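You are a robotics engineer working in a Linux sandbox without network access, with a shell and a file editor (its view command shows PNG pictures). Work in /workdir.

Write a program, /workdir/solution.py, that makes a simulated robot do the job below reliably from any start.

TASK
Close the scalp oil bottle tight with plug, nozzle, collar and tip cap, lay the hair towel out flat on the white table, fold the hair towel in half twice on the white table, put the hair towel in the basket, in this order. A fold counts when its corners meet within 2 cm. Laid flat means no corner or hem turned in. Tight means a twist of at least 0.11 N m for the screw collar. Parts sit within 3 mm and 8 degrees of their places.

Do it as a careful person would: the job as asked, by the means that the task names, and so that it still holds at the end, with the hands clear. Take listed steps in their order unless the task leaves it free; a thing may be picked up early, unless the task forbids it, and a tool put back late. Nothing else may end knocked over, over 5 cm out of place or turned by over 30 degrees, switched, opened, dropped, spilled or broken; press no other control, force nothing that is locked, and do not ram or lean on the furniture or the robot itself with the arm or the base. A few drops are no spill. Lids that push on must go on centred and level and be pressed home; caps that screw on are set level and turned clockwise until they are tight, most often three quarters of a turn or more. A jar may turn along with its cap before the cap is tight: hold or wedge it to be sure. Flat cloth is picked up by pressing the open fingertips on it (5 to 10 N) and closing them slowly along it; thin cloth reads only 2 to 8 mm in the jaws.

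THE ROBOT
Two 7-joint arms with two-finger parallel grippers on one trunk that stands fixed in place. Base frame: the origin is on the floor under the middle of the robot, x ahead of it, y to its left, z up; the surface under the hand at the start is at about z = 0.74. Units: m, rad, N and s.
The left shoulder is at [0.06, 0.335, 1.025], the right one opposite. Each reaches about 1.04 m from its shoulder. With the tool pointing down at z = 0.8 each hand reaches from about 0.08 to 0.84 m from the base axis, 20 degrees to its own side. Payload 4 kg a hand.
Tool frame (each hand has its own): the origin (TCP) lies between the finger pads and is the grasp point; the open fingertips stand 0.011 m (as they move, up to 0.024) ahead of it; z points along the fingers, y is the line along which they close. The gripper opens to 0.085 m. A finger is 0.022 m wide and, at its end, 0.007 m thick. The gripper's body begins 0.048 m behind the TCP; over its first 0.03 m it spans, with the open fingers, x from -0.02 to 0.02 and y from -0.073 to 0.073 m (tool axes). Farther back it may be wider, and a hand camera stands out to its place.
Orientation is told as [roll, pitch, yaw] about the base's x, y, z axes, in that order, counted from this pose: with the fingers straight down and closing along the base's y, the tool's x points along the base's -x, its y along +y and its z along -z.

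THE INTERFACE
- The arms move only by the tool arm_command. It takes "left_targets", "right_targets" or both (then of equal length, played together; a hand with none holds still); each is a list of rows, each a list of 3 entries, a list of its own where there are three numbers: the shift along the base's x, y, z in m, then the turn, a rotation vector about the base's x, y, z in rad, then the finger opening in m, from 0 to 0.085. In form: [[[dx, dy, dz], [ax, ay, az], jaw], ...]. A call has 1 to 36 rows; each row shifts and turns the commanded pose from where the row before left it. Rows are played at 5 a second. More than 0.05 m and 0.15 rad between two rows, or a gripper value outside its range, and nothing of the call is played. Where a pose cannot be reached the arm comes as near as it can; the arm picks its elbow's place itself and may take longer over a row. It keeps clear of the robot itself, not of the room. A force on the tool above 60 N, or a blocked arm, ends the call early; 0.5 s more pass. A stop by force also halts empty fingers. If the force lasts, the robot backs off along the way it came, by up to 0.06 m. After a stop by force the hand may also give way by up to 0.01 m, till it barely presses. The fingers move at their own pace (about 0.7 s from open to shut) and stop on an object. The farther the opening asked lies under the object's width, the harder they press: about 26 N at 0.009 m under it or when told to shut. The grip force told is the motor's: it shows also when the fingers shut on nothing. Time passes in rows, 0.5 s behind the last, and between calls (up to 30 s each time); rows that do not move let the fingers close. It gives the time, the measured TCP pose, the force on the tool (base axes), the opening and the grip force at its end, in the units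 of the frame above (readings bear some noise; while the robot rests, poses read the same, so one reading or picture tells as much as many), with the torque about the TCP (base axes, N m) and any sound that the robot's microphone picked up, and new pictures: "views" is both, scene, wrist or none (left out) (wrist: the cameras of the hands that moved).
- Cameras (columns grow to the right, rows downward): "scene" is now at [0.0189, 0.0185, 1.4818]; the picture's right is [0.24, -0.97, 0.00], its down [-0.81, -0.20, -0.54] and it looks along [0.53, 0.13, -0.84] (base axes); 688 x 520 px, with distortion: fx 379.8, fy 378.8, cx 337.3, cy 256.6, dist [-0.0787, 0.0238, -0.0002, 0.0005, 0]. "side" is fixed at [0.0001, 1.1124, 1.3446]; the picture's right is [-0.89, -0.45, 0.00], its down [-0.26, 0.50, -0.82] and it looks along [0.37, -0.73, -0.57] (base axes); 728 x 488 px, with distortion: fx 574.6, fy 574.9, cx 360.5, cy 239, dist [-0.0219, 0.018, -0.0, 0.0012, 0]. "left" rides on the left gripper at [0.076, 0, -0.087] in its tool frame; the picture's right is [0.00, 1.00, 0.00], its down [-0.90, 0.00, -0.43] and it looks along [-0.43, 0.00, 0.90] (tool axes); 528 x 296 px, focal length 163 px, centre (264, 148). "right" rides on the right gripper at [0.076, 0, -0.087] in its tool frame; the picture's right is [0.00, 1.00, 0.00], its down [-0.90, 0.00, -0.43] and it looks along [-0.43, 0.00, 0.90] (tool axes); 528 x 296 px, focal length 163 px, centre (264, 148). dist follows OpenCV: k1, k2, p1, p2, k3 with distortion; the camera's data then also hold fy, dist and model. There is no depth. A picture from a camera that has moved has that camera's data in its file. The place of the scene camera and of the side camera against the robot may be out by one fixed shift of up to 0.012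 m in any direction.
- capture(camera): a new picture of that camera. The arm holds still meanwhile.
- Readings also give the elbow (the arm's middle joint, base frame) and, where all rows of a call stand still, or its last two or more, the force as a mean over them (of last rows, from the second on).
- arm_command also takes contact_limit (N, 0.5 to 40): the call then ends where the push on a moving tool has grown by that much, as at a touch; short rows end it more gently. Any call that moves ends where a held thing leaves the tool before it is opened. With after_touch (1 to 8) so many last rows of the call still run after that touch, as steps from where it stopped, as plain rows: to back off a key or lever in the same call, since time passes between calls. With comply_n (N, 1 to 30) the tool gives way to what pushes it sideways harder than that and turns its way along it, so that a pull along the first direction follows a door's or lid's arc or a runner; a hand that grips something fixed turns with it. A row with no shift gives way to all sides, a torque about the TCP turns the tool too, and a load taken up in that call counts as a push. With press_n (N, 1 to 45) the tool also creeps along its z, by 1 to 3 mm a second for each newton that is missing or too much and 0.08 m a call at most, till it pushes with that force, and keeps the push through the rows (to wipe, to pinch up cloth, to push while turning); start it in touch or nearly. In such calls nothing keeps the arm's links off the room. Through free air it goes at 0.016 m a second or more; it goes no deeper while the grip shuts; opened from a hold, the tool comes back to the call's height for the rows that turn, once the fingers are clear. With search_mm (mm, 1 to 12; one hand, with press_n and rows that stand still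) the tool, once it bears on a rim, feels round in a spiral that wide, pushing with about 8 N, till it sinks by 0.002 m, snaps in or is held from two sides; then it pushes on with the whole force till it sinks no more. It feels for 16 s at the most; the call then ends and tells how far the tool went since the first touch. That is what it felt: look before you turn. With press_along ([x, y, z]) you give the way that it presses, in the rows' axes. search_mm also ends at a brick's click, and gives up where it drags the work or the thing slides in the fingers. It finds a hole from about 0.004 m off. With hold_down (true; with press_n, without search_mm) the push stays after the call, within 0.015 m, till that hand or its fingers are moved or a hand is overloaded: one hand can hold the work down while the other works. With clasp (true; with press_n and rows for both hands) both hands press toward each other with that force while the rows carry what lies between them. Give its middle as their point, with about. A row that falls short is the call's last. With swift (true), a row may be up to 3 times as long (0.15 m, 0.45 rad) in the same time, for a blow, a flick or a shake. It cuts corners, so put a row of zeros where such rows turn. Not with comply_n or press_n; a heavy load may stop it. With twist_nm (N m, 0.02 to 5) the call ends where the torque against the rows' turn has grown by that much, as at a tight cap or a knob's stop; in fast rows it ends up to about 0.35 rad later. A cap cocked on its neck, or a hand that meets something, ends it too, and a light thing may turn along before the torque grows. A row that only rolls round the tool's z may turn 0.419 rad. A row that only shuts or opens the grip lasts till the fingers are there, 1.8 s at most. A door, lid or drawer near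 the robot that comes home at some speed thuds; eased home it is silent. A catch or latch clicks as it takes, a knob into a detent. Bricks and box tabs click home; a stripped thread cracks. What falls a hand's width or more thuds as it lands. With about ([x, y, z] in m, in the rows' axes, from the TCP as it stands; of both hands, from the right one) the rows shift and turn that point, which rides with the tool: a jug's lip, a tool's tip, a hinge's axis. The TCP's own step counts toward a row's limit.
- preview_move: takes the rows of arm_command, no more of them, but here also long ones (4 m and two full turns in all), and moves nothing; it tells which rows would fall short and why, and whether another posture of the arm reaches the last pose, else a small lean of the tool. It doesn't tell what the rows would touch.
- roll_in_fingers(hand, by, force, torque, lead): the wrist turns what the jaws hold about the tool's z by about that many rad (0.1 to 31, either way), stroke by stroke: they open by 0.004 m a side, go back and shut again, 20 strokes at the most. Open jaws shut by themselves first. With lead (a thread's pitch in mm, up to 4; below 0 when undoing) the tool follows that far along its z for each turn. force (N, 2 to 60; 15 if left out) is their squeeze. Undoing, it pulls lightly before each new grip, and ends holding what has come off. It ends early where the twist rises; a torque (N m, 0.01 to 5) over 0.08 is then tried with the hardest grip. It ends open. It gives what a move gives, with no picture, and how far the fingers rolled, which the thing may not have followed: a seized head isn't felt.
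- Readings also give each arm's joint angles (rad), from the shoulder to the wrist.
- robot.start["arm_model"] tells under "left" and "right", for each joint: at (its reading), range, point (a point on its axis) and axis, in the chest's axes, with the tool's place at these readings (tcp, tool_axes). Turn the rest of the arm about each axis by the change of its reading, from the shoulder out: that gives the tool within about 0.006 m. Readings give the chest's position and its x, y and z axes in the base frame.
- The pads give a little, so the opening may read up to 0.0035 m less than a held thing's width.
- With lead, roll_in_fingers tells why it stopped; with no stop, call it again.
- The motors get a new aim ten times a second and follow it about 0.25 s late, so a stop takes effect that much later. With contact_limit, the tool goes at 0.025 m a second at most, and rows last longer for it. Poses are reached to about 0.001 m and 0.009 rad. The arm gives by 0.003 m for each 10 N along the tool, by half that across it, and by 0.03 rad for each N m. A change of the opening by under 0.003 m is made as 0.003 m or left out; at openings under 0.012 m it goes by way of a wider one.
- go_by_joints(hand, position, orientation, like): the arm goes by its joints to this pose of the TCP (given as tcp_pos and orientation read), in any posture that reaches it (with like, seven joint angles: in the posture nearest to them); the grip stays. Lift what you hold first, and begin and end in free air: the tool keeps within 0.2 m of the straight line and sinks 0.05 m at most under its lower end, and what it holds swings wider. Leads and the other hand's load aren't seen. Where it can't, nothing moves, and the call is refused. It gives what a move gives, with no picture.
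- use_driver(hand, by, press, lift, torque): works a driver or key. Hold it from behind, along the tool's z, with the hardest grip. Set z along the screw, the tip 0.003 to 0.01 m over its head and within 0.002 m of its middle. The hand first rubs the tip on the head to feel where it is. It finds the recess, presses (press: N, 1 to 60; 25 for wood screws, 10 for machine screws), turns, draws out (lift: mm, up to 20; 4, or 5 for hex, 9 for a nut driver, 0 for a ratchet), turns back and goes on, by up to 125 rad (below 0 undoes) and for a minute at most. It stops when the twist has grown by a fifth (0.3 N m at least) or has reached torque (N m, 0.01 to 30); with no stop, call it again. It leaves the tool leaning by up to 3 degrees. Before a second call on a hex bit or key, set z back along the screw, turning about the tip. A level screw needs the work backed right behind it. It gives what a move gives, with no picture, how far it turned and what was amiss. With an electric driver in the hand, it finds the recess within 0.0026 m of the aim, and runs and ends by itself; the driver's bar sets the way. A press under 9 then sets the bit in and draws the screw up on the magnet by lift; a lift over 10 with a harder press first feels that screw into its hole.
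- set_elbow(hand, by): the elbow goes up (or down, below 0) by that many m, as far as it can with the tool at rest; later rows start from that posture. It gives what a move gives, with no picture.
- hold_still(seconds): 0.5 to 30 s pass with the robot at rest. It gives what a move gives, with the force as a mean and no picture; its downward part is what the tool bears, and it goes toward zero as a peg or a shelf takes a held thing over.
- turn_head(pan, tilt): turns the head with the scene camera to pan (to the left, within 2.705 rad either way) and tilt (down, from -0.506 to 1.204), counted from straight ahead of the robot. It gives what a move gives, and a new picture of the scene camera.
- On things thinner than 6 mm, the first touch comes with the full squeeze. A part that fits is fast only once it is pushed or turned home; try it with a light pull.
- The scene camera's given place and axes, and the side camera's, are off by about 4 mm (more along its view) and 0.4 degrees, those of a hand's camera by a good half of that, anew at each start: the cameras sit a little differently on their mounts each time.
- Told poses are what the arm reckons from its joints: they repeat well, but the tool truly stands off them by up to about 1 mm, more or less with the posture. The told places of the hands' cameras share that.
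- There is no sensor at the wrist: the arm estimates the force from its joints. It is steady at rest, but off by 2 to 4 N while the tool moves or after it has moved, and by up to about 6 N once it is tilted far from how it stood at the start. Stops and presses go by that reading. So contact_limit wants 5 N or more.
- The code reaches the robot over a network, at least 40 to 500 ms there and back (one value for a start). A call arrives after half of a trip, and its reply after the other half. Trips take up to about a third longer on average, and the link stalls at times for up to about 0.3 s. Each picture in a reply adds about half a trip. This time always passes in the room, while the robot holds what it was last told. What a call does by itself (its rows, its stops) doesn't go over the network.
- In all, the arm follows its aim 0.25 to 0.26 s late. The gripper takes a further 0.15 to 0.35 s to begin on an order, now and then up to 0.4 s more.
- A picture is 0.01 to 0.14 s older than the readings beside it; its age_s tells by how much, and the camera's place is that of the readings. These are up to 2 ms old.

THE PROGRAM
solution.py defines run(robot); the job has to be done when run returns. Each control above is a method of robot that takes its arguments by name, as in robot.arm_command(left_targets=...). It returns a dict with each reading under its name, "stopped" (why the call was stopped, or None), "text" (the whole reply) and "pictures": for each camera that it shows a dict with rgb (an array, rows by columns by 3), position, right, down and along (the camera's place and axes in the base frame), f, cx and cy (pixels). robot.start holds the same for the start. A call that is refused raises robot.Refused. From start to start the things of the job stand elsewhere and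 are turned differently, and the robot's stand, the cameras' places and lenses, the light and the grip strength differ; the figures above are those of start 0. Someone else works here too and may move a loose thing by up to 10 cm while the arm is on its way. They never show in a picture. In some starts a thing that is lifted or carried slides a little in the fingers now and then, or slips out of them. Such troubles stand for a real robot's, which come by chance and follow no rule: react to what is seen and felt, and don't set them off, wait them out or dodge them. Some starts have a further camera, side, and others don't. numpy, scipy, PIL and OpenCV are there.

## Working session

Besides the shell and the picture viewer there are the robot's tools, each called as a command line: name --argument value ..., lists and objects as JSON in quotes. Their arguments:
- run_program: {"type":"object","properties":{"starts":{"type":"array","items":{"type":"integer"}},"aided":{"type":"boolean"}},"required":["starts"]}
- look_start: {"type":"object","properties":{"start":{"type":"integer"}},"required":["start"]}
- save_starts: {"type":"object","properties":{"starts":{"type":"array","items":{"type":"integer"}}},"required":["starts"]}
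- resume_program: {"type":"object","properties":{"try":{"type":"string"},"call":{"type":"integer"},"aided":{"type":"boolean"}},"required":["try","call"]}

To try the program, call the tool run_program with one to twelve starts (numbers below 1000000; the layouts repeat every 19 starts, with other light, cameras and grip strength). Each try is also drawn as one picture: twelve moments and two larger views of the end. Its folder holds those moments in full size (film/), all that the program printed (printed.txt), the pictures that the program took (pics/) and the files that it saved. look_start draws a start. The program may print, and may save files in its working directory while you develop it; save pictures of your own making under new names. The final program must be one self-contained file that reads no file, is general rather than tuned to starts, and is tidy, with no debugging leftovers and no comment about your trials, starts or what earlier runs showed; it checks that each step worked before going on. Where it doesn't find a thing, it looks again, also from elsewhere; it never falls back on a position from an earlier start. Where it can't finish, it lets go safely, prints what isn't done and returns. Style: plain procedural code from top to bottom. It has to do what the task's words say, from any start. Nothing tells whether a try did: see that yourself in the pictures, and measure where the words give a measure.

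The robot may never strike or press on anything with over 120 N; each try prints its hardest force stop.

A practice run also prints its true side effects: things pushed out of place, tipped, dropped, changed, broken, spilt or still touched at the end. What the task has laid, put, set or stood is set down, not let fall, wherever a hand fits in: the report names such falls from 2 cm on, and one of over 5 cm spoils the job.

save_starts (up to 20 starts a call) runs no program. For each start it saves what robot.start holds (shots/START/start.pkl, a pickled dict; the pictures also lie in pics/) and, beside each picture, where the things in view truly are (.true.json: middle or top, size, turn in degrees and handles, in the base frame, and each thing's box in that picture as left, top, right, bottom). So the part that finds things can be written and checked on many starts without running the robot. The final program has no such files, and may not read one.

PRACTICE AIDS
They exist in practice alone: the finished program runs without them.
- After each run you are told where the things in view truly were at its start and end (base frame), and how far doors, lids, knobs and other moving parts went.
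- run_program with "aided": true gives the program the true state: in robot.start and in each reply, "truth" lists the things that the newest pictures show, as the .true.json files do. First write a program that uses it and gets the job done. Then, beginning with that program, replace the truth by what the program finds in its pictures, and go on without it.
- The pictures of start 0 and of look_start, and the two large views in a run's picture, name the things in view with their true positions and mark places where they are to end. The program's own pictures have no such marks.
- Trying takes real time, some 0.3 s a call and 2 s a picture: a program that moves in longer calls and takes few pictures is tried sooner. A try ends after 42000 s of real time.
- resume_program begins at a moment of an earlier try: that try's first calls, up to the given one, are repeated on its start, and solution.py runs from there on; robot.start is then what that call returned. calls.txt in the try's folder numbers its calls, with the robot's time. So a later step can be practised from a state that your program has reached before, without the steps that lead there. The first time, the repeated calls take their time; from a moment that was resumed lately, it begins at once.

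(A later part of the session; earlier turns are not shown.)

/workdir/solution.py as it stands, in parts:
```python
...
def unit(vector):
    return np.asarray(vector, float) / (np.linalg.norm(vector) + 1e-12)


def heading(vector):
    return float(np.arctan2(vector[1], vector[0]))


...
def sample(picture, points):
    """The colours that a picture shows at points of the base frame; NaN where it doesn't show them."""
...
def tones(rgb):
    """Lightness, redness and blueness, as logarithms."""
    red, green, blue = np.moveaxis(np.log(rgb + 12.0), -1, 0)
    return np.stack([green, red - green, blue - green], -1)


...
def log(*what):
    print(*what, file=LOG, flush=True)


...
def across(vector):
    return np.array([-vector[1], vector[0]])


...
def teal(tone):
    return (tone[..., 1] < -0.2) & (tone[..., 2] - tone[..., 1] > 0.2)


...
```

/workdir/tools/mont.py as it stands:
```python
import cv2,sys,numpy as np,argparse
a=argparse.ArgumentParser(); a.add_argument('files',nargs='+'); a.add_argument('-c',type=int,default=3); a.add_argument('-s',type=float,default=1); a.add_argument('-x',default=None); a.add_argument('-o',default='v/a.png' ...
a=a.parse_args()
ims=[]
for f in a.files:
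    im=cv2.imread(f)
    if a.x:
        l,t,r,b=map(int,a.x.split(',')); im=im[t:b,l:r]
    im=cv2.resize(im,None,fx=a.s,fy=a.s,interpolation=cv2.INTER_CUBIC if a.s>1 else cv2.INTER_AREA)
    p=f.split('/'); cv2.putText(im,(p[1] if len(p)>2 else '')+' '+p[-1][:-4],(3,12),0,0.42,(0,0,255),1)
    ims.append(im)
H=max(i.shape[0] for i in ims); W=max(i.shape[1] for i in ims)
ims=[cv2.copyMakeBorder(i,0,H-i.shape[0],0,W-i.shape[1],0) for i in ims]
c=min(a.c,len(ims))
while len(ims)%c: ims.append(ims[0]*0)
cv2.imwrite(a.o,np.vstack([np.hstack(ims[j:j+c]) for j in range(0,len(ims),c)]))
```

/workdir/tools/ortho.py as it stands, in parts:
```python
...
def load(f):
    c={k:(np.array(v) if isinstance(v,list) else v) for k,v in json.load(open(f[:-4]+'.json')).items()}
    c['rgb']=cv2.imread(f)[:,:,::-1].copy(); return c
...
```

View /workdir/v/a.png

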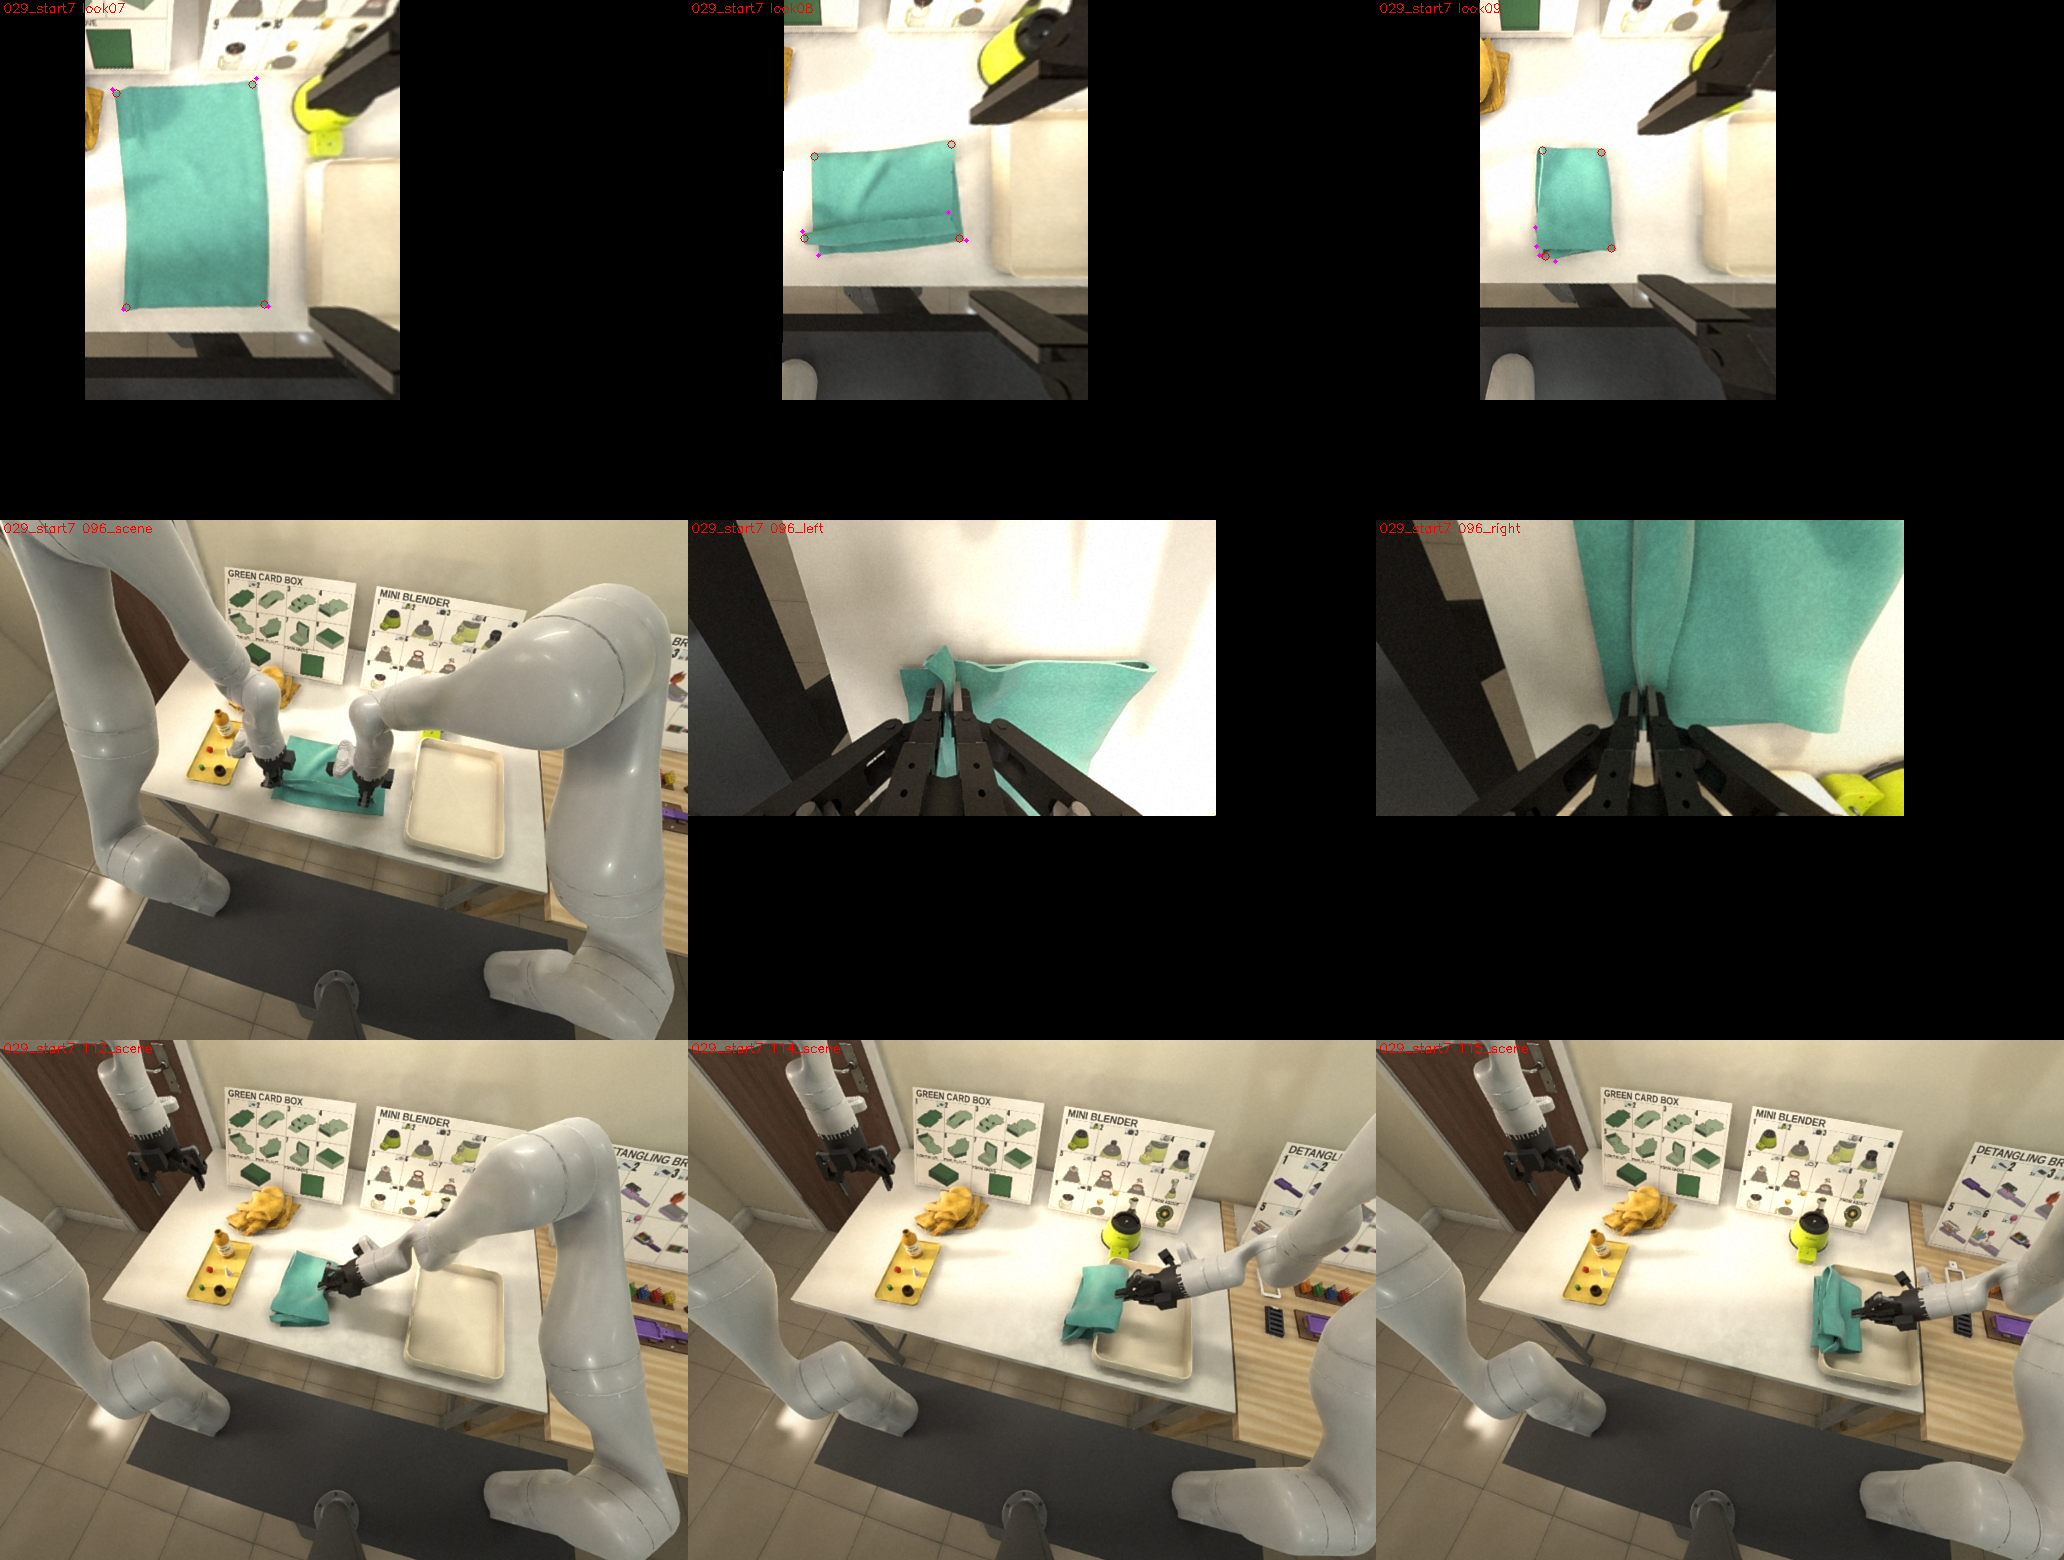

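```bash
cd /workdir
python3 - <<EOF
import json,glob,numpy as np
for s in range(19):
    f=sorted(glob.glob(f'shots/{s}/pics/*scene*.true.json'))[0]
    t=json.load(open(f)); th=t if isinstance(t,list) else t.get('things',t)
    d={x['name']:x for x in th}
    if s==0: print(json.dumps(d['hair towel'])); print(list(d))
    h=np.array(d['hair towel']['centre'][:2]); T=h+[.136,.008]
    print(s,T.round(3),end=' | ')
EOF
```

```text
{"name": "hair towel", "centre": [0.529, 0.164, 0.766], "corners": [[0.398, 0.239, 0.743], [0.475, 0.095, 0.743], [0.558, 0.068, 0.764], [0.643, 0.24, 0.759]], "top_z": 0.819, "own_corners": [[0.596, 0.236, 0.743], [0.527, 0.178, 0.743], [0.398, 0.239, 0.743], [0.573, 0.116, 0.783]], "lies_open": 0.2, "box": [281, 192, 360, 284]}
['scalp oil bottle', 'nozzle', 'drip plug', 'screw collar', 'tip cap', 'hair towel', 'white table', 'towel basket', 'small yellow tray', 'yellow t-shirt', 'basket']
0 [0.665 0.172] | 1 [0.665 0.072] | 2 [0.615 0.222] | 3 [0.665 0.122] | 4 [0.665 0.222] | 5 [0.715 0.272] | 6 [0.665 0.172] | 7 [0.615 0.172] | 8 [0.665 0.122] | 9 [0.665 0.122] | 10 [0.665 0.222] | 11 [0.665 0.072] | 12 [0.665 0.122] | 13 [0.665 0.222] | 14 [0.765 0.222] | 15 [0.665 0.272] | 16 [0.665 0.172] | 17 [0.765 0.222] | 18 [0.665 0.122] | 
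```

```bash
cd /workdir && ls runs/029_start3/pics/*scene.png | tr '\n' ' '; ls runs/029_start3/pics/*side.png | head -3; python3 tools/mont.py $(ls runs/029_start3/pics/*scene.png | tail -5) -c 3 -s 0.9
```

```text
runs/029_start3/pics/000_scene.png runs/029_start3/pics/011_scene.png runs/029_start3/pics/028_scene.png runs/029_start3/pics/042_scene.png runs/029_start3/pics/056_scene.png runs/029_start3/pics/069_scene.png runs/029_start3/pics/083_scene.png runs/029_start3/pics/096_scene.png runs/029_start3/pics/000_side.png
```

View /workdir/v/a.png

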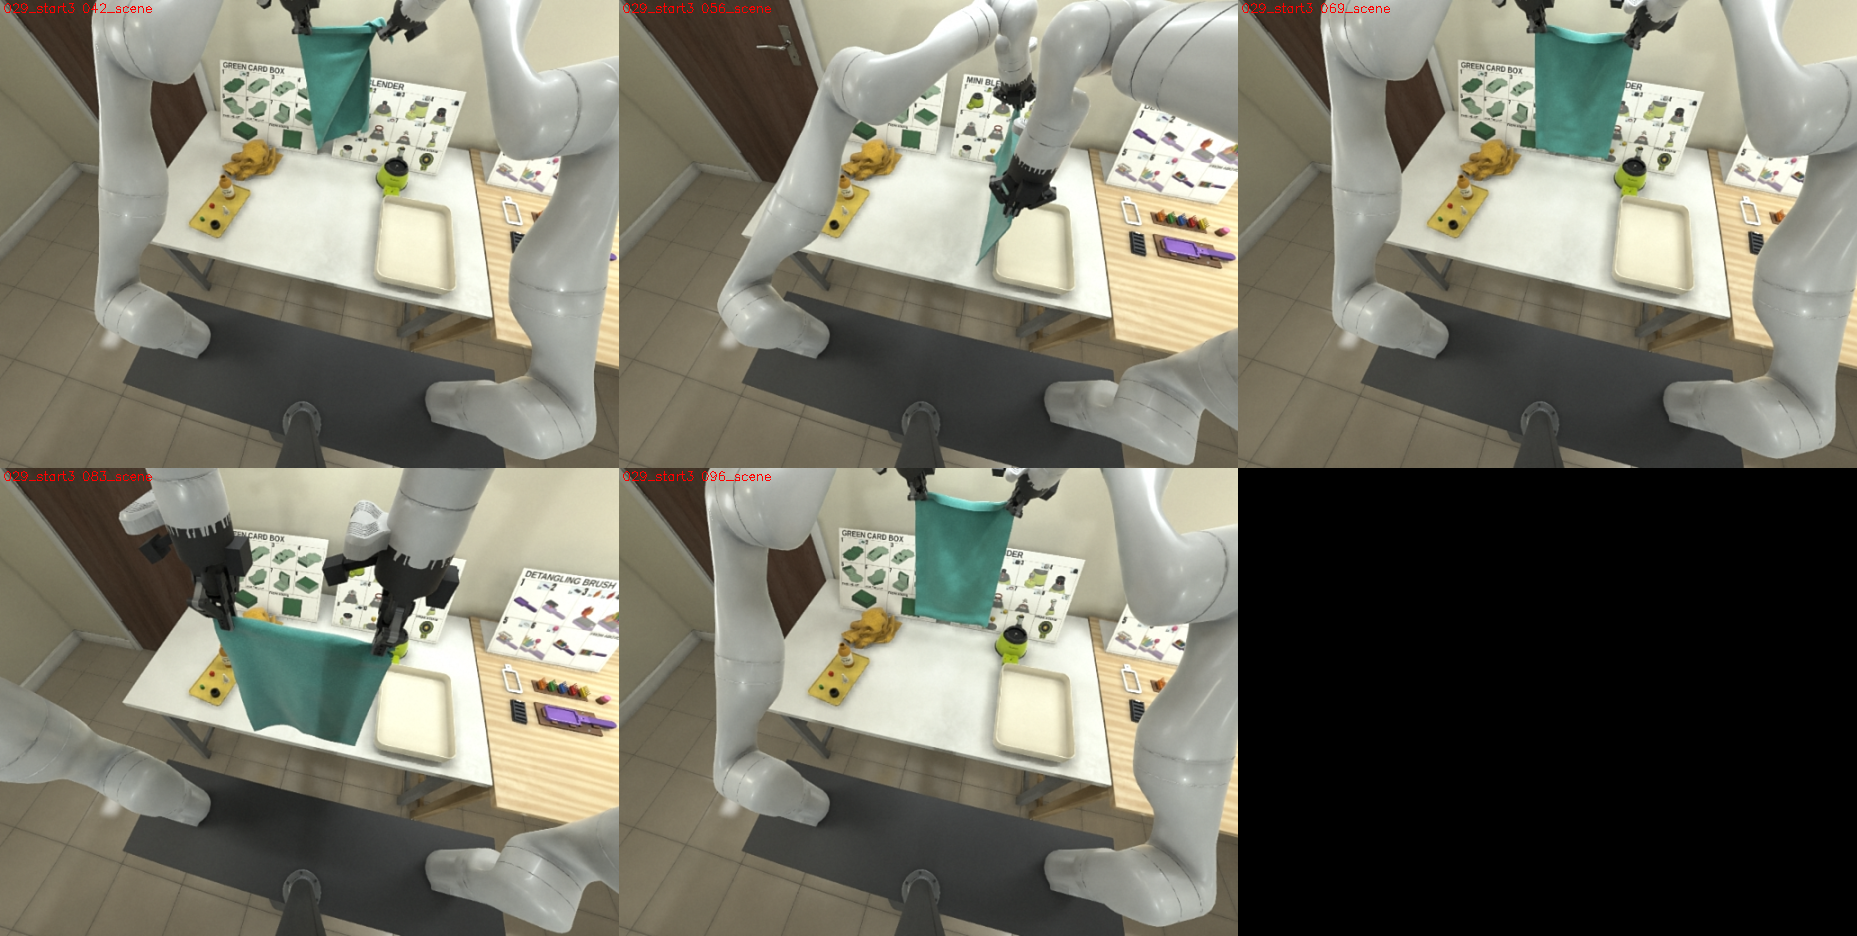

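```bash
cd /workdir && cat tools/ortho.py | head -30; cat tools/mock.py; ls runs/029_start3/pics | head -20; grep -n "" runs/029_start6/calls.txt | sed -n 52,66p | cut -c1-150
```

```text
import cv2,json,sys,numpy as np
def load(f):
    c={k:(np.array(v) if isinstance(v,list) else v) for k,v in json.load(open(f[:-4]+'.json')).items()}
    c['rgb']=cv2.imread(f)[:,:,::-1].copy(); return c
def project(c,P):
    d=P-c['position']; z=d@c['along']; x=d@c['right']/z; y=d@c['down']/z
    if 'dist' in c:
        k1,k2,p1,p2,k3=c['dist']; r=x*x+y*y; s=1+k1*r+k2*r*r+k3*r**3
        x,y=x*s+2*p1*x*y+p2*(r+2*x*x),y*s+p1*(r+2*y*y)+2*p2*x*y
    return np.stack([np.where(z>0,c['cx']+c['f']*x,-9),c['cy']+c.get('fy',c['f'])*y],-1)
def ortho(c,x0=0.25,x1=1.05,y0=-0.4,y1=0.7,res=0.0015,z=0.742):
    X,Y=np.meshgrid(np.arange(x1,x0,-res),np.arange(y1,y0,-res),indexing='ij')
    uv=project(c,np.stack([X,Y,X*0+z],-1)).astype(np.float32)
    im=cv2.remap(c['rgb'][:,:,::-1].copy(),uv[...,0],uv[...,1],cv2.INTER_LINEAR)
    for x in np.arange(np.ceil(x0*10)/10,x1,.1):
        v=int((x1-x)/res); cv2.putText(im,'%.1f'%x,(0,v+4),0,.4,(0,0,255))
        for y in np.arange(np.ceil(y0*10)/10,y1,.1): cv2.circle(im,(int((y1-y)/res),v),1,(0,0,255),-1)
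    for y in np.arange(np.ceil(y0*10)/10,y1,.1): cv2.putText(im,'%.1f'%y,(int((y1-y)/res)-10,10),0,.4,(0,0,255))
    return im
if __name__=='__main__':
    cv2.imwrite('v/a.png',np.hstack([ortho(load(f)) for f in sys.argv[1:]]))
import sys,os,glob,pickle,json
os.makedirs('/tmp/mock',exist_ok=True); os.chdir('/tmp/mock')
exec(open('/workdir/solution.py').read())
sys.path.insert(0,'/workdir/tools'); from ortho import load
class Mock:
    class Refused(Exception): pass
    def __init__(s,start,pics):
        s.start=pickle.load(open(f'/workdir/shots/{start}/start.pkl','rb'))
        s.start['truth']=json.load(open(f'/workdir/shots/{start}/pics/000_scene.true.json'))['things']
        s.r={k:v for k,v in s.start.items() if k!='pictures'}; s.pics=pics; s.n=0; s.worst=0
    def arm_command(s,views=None,**k):
        for h in HANDS:
            rows=k.get(h+'_targets')
            if not rows: continue
            p=np.array(s.r[h+'_tcp_pos'],float); R=Rotation.from_euler('xyz',s.r[h+'_orientation'])
            j=list(s.r[h+'_joint angles']); y0=pose_of(h)[3]-easy_yaw(h,p)
            for d,a,jaw in rows:
                assert np.linalg.norm(d)<=.05 and np.linalg.norm(a)<=.15,(d,a)
                e=easy_yaw(h,p); p=p+d; R=Rotation.from_rotvec(a)*R; y0+=a[2]-(easy_yaw(h,p)-e)
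                s.worst=max(s.worst,abs(y0))
            j[6]=y0*(-1 if h=='left' else 1); j[1]=.4; j[2]=0
            s.r.update({h+'_tcp_pos':p.tolist(),h+'_orientation':R.as_euler('xyz').tolist(),h+'_width':max(jaw,.008),h+'_joint angles':j})
        s.r['clock']=round(s.r['clock']+.2*len(next(v for kk,v in k.items() if kk.endswith('targets')))+.8,1); s.r['stopped']=None; s.r['text']=''
        out=dict(s.r)
        if views=='wrist': out['pictures']={'left':load(s.pics[min(s.n,len(s.pics)-1)])}; s.n+=1
        return out
    def go_by_joints(s,**k): raise s.Refused('mock')
run_,start=sys.argv[1],int(sys.argv[2])
pics=sorted(glob.glob(f'/workdir/runs/{run_}_start{start}/pics/*_left.png'))[2:]
if len(sys.argv)>3: pics=[pics[int(i)] for i in sys.argv[3].split(',')]
m=Mock(start,pics); run(m); print('worst wrist',m.worst,m.r['clock'])
000_left.json
000_left.png
000_right.json
000_right.png
000_scene.json
000_scene.png
000_side.json
000_side.png
001_left.json
001_left.png
001_right.json
001_right.png
011_scene.json
011_scene.png
018_left.json
018_left.png
018_right.json
018_right.png
028_scene.json
028_scene.png
```

```bash
cd /workdir && cat runs/029_start6/calls.txt | tail -22 | cut -c1-120; cat runs/029_start3/calls.txt | tail -16 | cut -c1-100; ls runs/029_start6/pics/*left.png; cat > tools/t6.py <<'EOF'
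import sys,os,glob,re,ast
os.chdir('/tmp'); exec(open('/workdir/solution.py').read()); os.chdir('/workdir')
sys.path.insert(0,'tools'); from ortho import load
def edge(picture,point,out,z,mode):
    steps=np.arange(-0.03,0.03,0.0005)
    xy=point+steps[:,None,None]*out+np.linspace(-0.02,0.02,9)[None,:,None]*across(out)
    rgb=sample(picture,np.dstack([xy,np.full(xy.shape[:2],z)])).mean(1)
    if mode==0: q=teal(tones(rgb))*1.0
    if mode==1: q=rgb[:,1]-rgb[:,0]
    if mode==2: q=-tones(rgb)[:,1]
    if mode==3: q=-(rgb[:,0]/255)**2.2
    a,b=np.median(q[20:40]),np.median(q[80:100])
    i=np.flatnonzero(q[:100]>(a+b)/2)
    return steps[i[-1]]+0.00025 if len(i) else np.nan
for s,n in [(1,6),(3,8),(6,5),(7,7),(2,5),(10,5)]:
    L=[l for l in open(f'runs/029_start{s}/log.txt') if f'look {n} ' in l][0]
    c=np.array(ast.literal_eval(re.search(r'\[\[.*\]\]',L).group(0)))[:,:2]/1000
    p=load(sorted(glob.glob(f'runs/029_start{s}/pics/*_left.png'))[n])
    m=c.mean(0); print(s,[np.linalg.norm(c[i]-c[i-1]).round(3) for i in range(4)])
    for mode in range(4):
        r=[]
        for i in range(4):
            a,b=c[i],c[(i+1)%4]; out=across(unit(b-a)); out*=np.sign(out@(a-m))
            r.append((round(heading(out),1),[round(1000*edge(p,a+(b-a)*t,out,0.743,mode),1) for t in (.12,.88)]))
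        print('  ',mode,sorted(r))
EOF
python3 tools/t6.py | sed 's/np.float64//g'
```

```text
28 99.2 s arm_command
29 107.1 s arm_command
30 109.3 s arm_command
31 112.2 s arm_command
32 113.6 s arm_command
33 116.8 s arm_command
34 122.4 s arm_command
35 123.8 s arm_command
36 129.0 s arm_command
37 130.0 s arm_command
38 133.8 s arm_command
39 135.2 s arm_command
40 142.3 s arm_command
41 144.1 s arm_command
42 146.0 s arm_command
43 150.2 s arm_command
44 155.7 s arm_command
45 156.9 s arm_command
46 170.1 s arm_command
47 171.2 s arm_command
48 173.0 s arm_command
49 174.6 s arm_command
66 235.3 s arm_command
67 236.6 s arm_command
68 242.1 s arm_command
69 243.1 s arm_command
70 249.3 s arm_command
71 251.6 s arm_command
72 259.5 s arm_command
73 262.0 s arm_command
74 263.6 s arm_command
75 265.2 s arm_command
76 268.7 s arm_command
77 272.1 s arm_command
78 274.8 s arm_command
79 279.6 s arm_command
80 282.2 s arm_command
81 283.8 s arm_command
runs/029_start6/pics/000_left.png
runs/029_start6/pics/001_left.png
runs/029_start6/pics/018_left.png
runs/029_start6/pics/032_left.png
runs/029_start6/pics/048_left.png
runs/029_start6/pics/061_left.png
1 [(0.457), (0.29), (0.452), (0.297)]
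   0 [(-1.6, [(-1.7), (2.3)]), (0.0, [(4.8), (2.3)]), (1.6, [(-3.7), (-3.7)]), (3.1, [(-10.2), (-7.2)])]
   1 [(-1.6, [(2.3), (6.8)]), (0.0, [(7.8), (6.3)]), (1.6, [(-1.2), (-0.7)]), (3.1, [(-5.7), (-4.2)])]
   2 [(-1.6, [(1.8), (5.8)]), (0.0, [(7.3), (5.3)]), (1.6, [(-1.7), (-1.7)]), (3.1, [(-6.2), (-4.2)])]
   3 [(-1.6, [(3.8), (8.3)]), (0.0, [(9.3), (7.8)]), (1.6, [(0.3), (0.3)]), (3.1, [(-6.7), (19.8)])]
3 [(0.454), (0.292), (0.458), (0.295)]
   0 [(-3.1, [(0.8), (0.3)]), (-1.6, [(4.3), (2.8)]), (-0.0, [(-0.2), (-0.7)]), (1.6, [(-0.2), (-2.7)])]
   1 [(-3.1, [(1.3), (0.8)]), (-1.6, [(3.8), (2.8)]), (-0.0, [(-0.2), (-0.2)]), (1.6, [(-0.2), (-2.2)])]
   2 [(-3.1, [(0.3), (-0.2)]), (-1.6, [(3.3), (1.8)]), (-0.0, [(-0.7), (-1.2)]), (1.6, [(-0.7), (-3.2)])]
   3 [(-3.1, [(3.8), (2.8)]), (-1.6, [(5.8), (5.3)]), (-0.0, [(1.3), (1.3)]), (1.6, [(1.8), (-1.2)])]
6 [(0.457), (0.295), (0.447), (0.292)]
   0 [(-1.6, [(-0.7), (0.8)]), (0.0, [(-1.2), (-2.2)]), (1.6, [(-0.2), (1.3)]), (3.1, [(2.8), (6.3)])]
   1 [(-1.6, [(0.8), (2.3)]), (0.0, [(0.3), (-0.7)]), (1.6, [(0.3), (2.3)]), (3.1, [(4.3), (7.3)])]
   2 [(-1.6, [(0.3), (1.3)]), (0.0, [(-0.7), (-1.2)]), (1.6, [(0.3), (1.8)]), (3.1, [(3.8), (6.8)])]
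   3 [(-1.6, [(2.3), (3.3)]), (0.0, [(0.8), (-0.2)]), (1.6, [(1.3), (3.3)]), (3.1, [(5.3), (8.3)])]
7 [(0.457), (0.29), (0.441), (0.289)]
   0 [(-3.1, [(-1.7), (-2.2)]), (-1.5, [(-0.2), (1.3)]), (0.1, [(-0.7), (-6.7)]), (1.6, [(-7.7), (-8.7)])]
   1 [(-3.1, [(0.8), (0.3)]), (-1.5, [(3.3), (4.3)]), (0.1, [(1.8), (-3.7)]), (1.6, [(-5.7), (-6.7)])]
   2 [(-3.1, [(0.3), (-0.7)]), (-1.5, [(3.3), (3.3)]), (0.1, [(1.3), (-3.7)]), (1.6, [(-6.2), (-7.2)])]
   3 [(-3.1, [(2.3), (1.3)]), (-1.5, [(5.3), (6.8)]), (0.1, [(2.8), (-2.2)]), (1.6, [(-4.7), (-6.2)])]
2 [(0.458), (0.294), (0.45), (0.26)]
   0 [(-1.6, [(0.8), (1.3)]), (0.0, [(-4.7), (-3.2)]), (1.5, [(-5.7), (-4.2)]), (3.1, [(-4.7), (-1.7)])]
   1 [(-1.6, [(4.8), (5.3)]), (0.0, [(-0.2), (0.3)]), (1.5, [(-2.7), (0.3)]), (3.1, [(-0.7), (2.3)])]
   2 [(-1.6, [(3.8), (4.3)]), (0.0, [(-1.2), (-0.7)]), (1.5, [(-3.2), (-0.7)]), (3.1, [(-1.7), (1.3)])]
   3 [(-1.6, [(5.8), (6.3)]), (0.0, [(0.8), (0.8)]), (1.5, [(-1.7), (0.8)]), (3.1, [(0.3), (3.3)])]
10 [(0.457), (0.293), (0.452), (0.259)]
   0 [(-1.6, [(1.3), (-0.7)]), (0.0, [(0.8), (0.8)]), (1.5, [(-1.7), (0.3)]), (3.1, [(-5.2), (-2.2)])]
   1 [(-1.6, [(3.3), (2.3)]), (0.0, [(3.3), (2.3)]), (1.5, [(-0.2), (3.8)]), (3.1, [(-3.2), (-0.2)])]
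   2 [(-1.6, [(2.8), (1.3)]), (0.0, [(2.3), (1.8)]), (1.5, [(-0.2), (2.8)]), (3.1, [(-3.7), (-0.7)])]
   3 [(-1.6, [(4.8), (3.8)]), (0.0, [(3.8), (3.3)]), (1.5, [(0.8), (4.3)]), (3.1, [(-1.7), (1.3)])]
```

```bash
cd /workdir && python3 tools/mont.py runs/029_start1/pics/001_left.png runs/029_start7/pics/001_left.png runs/029_start3/pics/001_left.png runs/029_start15/pics/001_left.png runs/029_start3/pics/001_right.png runs/029_start7/pics/001_right.png -c 2 -s 3.4 -x 130,150,400,296; cat runs/029_start1/pics/001_left.json | tr -d ' \n'; echo; cat dev/b3.py | head -30
```

```text
TABLE = 0.74
FLOOR = 0.744
# name: gripped width, fingertips over its foot, height of its foot over the bottle's when it is home, height
PARTS = {"drip plug": (0.011, 0.011, 0.091, 0.019), "nozzle": (0.017, 0.004, 0.102, 0.038),
         "screw collar": (0.030, 0.008, 0.096, 0.019), "tip cap": (0.014, 0.0075, 0.130, 0.016)}
LENS = np.array([0.076, 0.0, -0.087])


def ahead(w):
    return float(np.interp(w, [0, 0.015, 0.03, 0.05, 0.06, 0.085], [0.024, 0.0238, 0.023, 0.0205, 0.019, 0.011]))


def state(tag):
    print("   ", tag, "tcp", (tcp("left") * 1000).round(1).tolist(), *[f'{t["name"][:6]} {np.round(np.array(t["centre"]) * 1000).astype(int).tolist()} {t.get("yaw")} {t.get("tilt")};' for t in now["truth"] if t["name"] in PARTS or "bottle" in t["name"]], flush=True)


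known = {}


def where(name):
    for t in now["truth"]:
        if "centre" in t:
            known[t["name"]] = np.array(t["centre"])
    return known[name]


def upright(xy, z, yaw):
    return np.array([xy[0], xy[1], z, yaw, 0, 0])
[ WARN:0@0.013] global loadsave.cpp:275 findDecoder imread_('runs/029_start1/pics/001_left.png'): can't open/read file: check file path/integrity
Traceback (most recent call last):
  File "/workdir/tools/mont.py", line 8, in <module>
    l,t,r,b=map(int,a.x.split(',')); im=im[t:b,l:r]
                                        ~~^^^^^^^^^
TypeError: 'NoneType' object is not subscriptable
cat: runs/029_start1/pics/001_left.json: No such file or directory
```

View /workdir/v/a.png

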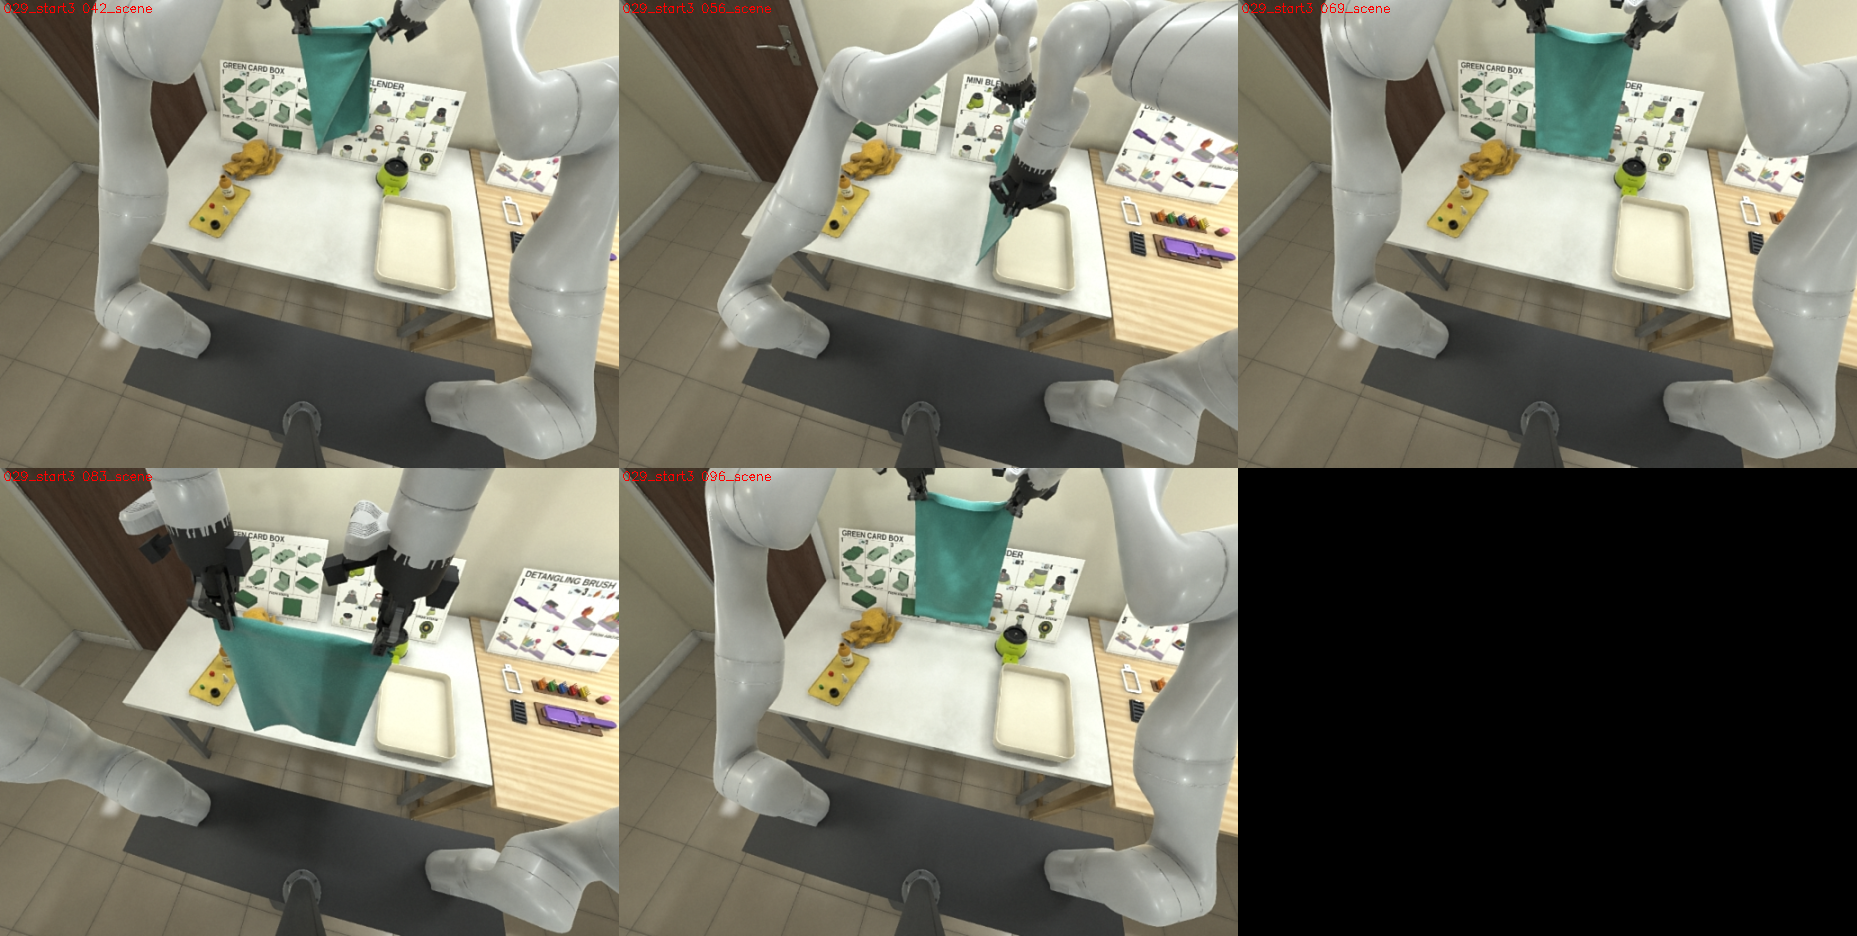

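```bash
cd /workdir && F=""; for s in 1 7 3 15; do F="$F $(ls runs/029_start$s/pics/*_left.png | sed -n 2p)"; done; python3 tools/mont.py $F runs/029_start3/pics/001_right.png runs/029_start7/pics/001_right.png -c 2 -s 3 -x 130,150,400,296; for s in 1 7 3; do cat $(ls runs/029_start$s/pics/*_left.json | sed -n 2p) | tr -d ' \n'; echo; done; python3 - <<EOF
import pickle,numpy as np
from scipy.spatial.transform import Rotation
for s in range(0,19,3):
    st=pickle.load(open(f'shots/{s}/start.pkl','rb'))
    for h in ('left','right'):
        p=st['pictures'][h]; R=Rotation.from_euler('xyz',st[h+'_orientation']).as_matrix()@np.diag([-1.,1,-1])
        print(s,h,((np.array(p['position'])-st[h+'_tcp_pos'])@R).round(4),(np.array(p['along'])@R).round(3),(np.array(p['right'])@R).round(3),p['f'],p['cx'],p['cy'],p['rgb'].shape)
EOF
```

```text
{"position":[0.5299,0.1592,1.2078],"right":[1.0,-0.0034,-0.0007],"down":[-0.0028,-0.9036,0.4285],"along":[-0.0021,-0.4284,-0.9036],"f":163.0,"cx":264.0,"cy":148.0,"age_s":0.074}
{"position":[0.4779,0.2592,1.2079],"right":[1.0,0.0037,0.0032],"down":[0.002,-0.9033,0.429],"along":[0.0045,-0.429,-0.9033],"f":163.0,"cx":264.0,"cy":148.0,"age_s":0.108}
{"position":[0.5291,0.2079,1.2061],"right":[1.0,-0.0017,-0.0002],"down":[-0.0014,-0.9031,0.4293],"along":[-0.0009,-0.4293,-0.9031],"f":163.0,"cx":264.0,"cy":148.0,"age_s":0.038}
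0 left [ 0.0751 -0.0004 -0.0867] [-0.431 -0.     0.902] [-0.002  1.    -0.001] 163.0 264.0 148.0 (296, 528, 3)
0 right [ 0.0758  0.0006 -0.0866] [-0.431 -0.001  0.902] [-0.001  1.     0.   ] 163.0 264.0 148.0 (296, 528, 3)
3 left [ 0.0763 -0.0004 -0.0867] [-0.43  -0.002  0.903] [-0.     1.     0.001] 163.0 264.0 148.0 (296, 528, 3)
3 right [ 0.0755 -0.0003 -0.0868] [-0.431  0.     0.902] [ 0.  1. -0.] 163.0 264.0 148.0 (296, 528, 3)
6 left [ 0.0755  0.0007 -0.087 ] [-0.429 -0.001  0.903] [-0.001  1.     0.   ] 163.0 264.0 148.0 (296, 528, 3)
6 right [ 0.0763 -0.0001 -0.087 ] [-0.429 -0.     0.903] [-0.  1.  0.] 163.0 264.0 148.0 (296, 528, 3)
9 left [ 0.0762  0.0001 -0.087 ] [-0.43   0.     0.903] [-0.     1.    -0.001] 163.0 264.0 148.0 (296, 528, 3)
9 right [ 0.0753 -0.0004 -0.0868] [-0.43   0.     0.903] [-0.     1.    -0.001] 163.0 264.0 148.0 (296, 528, 3)
12 left [ 0.076  -0.0004 -0.087 ] [-0.43  -0.002  0.903] [-0.001  1.     0.002] 163.0 264.0 148.0 (296, 528, 3)
12 right [ 0.075   0.     -0.0869] [-0.429 -0.001  0.903] [-0.     1.     0.001] 163.0 264.0 148.0 (296, 528, 3)
15 left [ 0.0762 -0.0001 -0.0872] [-0.43   0.001  0.903] [ 0.     1.    -0.001] 163.0 264.0 148.0 (296, 528, 3)
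15 right [ 0.0754 -0.0002 -0.087 ] [-0.43   0.001  0.903] [ 0.001  1.    -0.001] 163.0 264.0 148.0 (296, 528, 3)
18 left [ 0.0752  0.0009 -0.0869] [-0.43  -0.     0.903] [-0.  1.  0.] 163.0 264.0 148.0 (296, 528, 3)
18 right [ 0.0765  0.0002 -0.0865] [-0.431 -0.001  0.902] [-0.  1.  0.] 163.0 264.0 148.0 (296, 528, 3)
```

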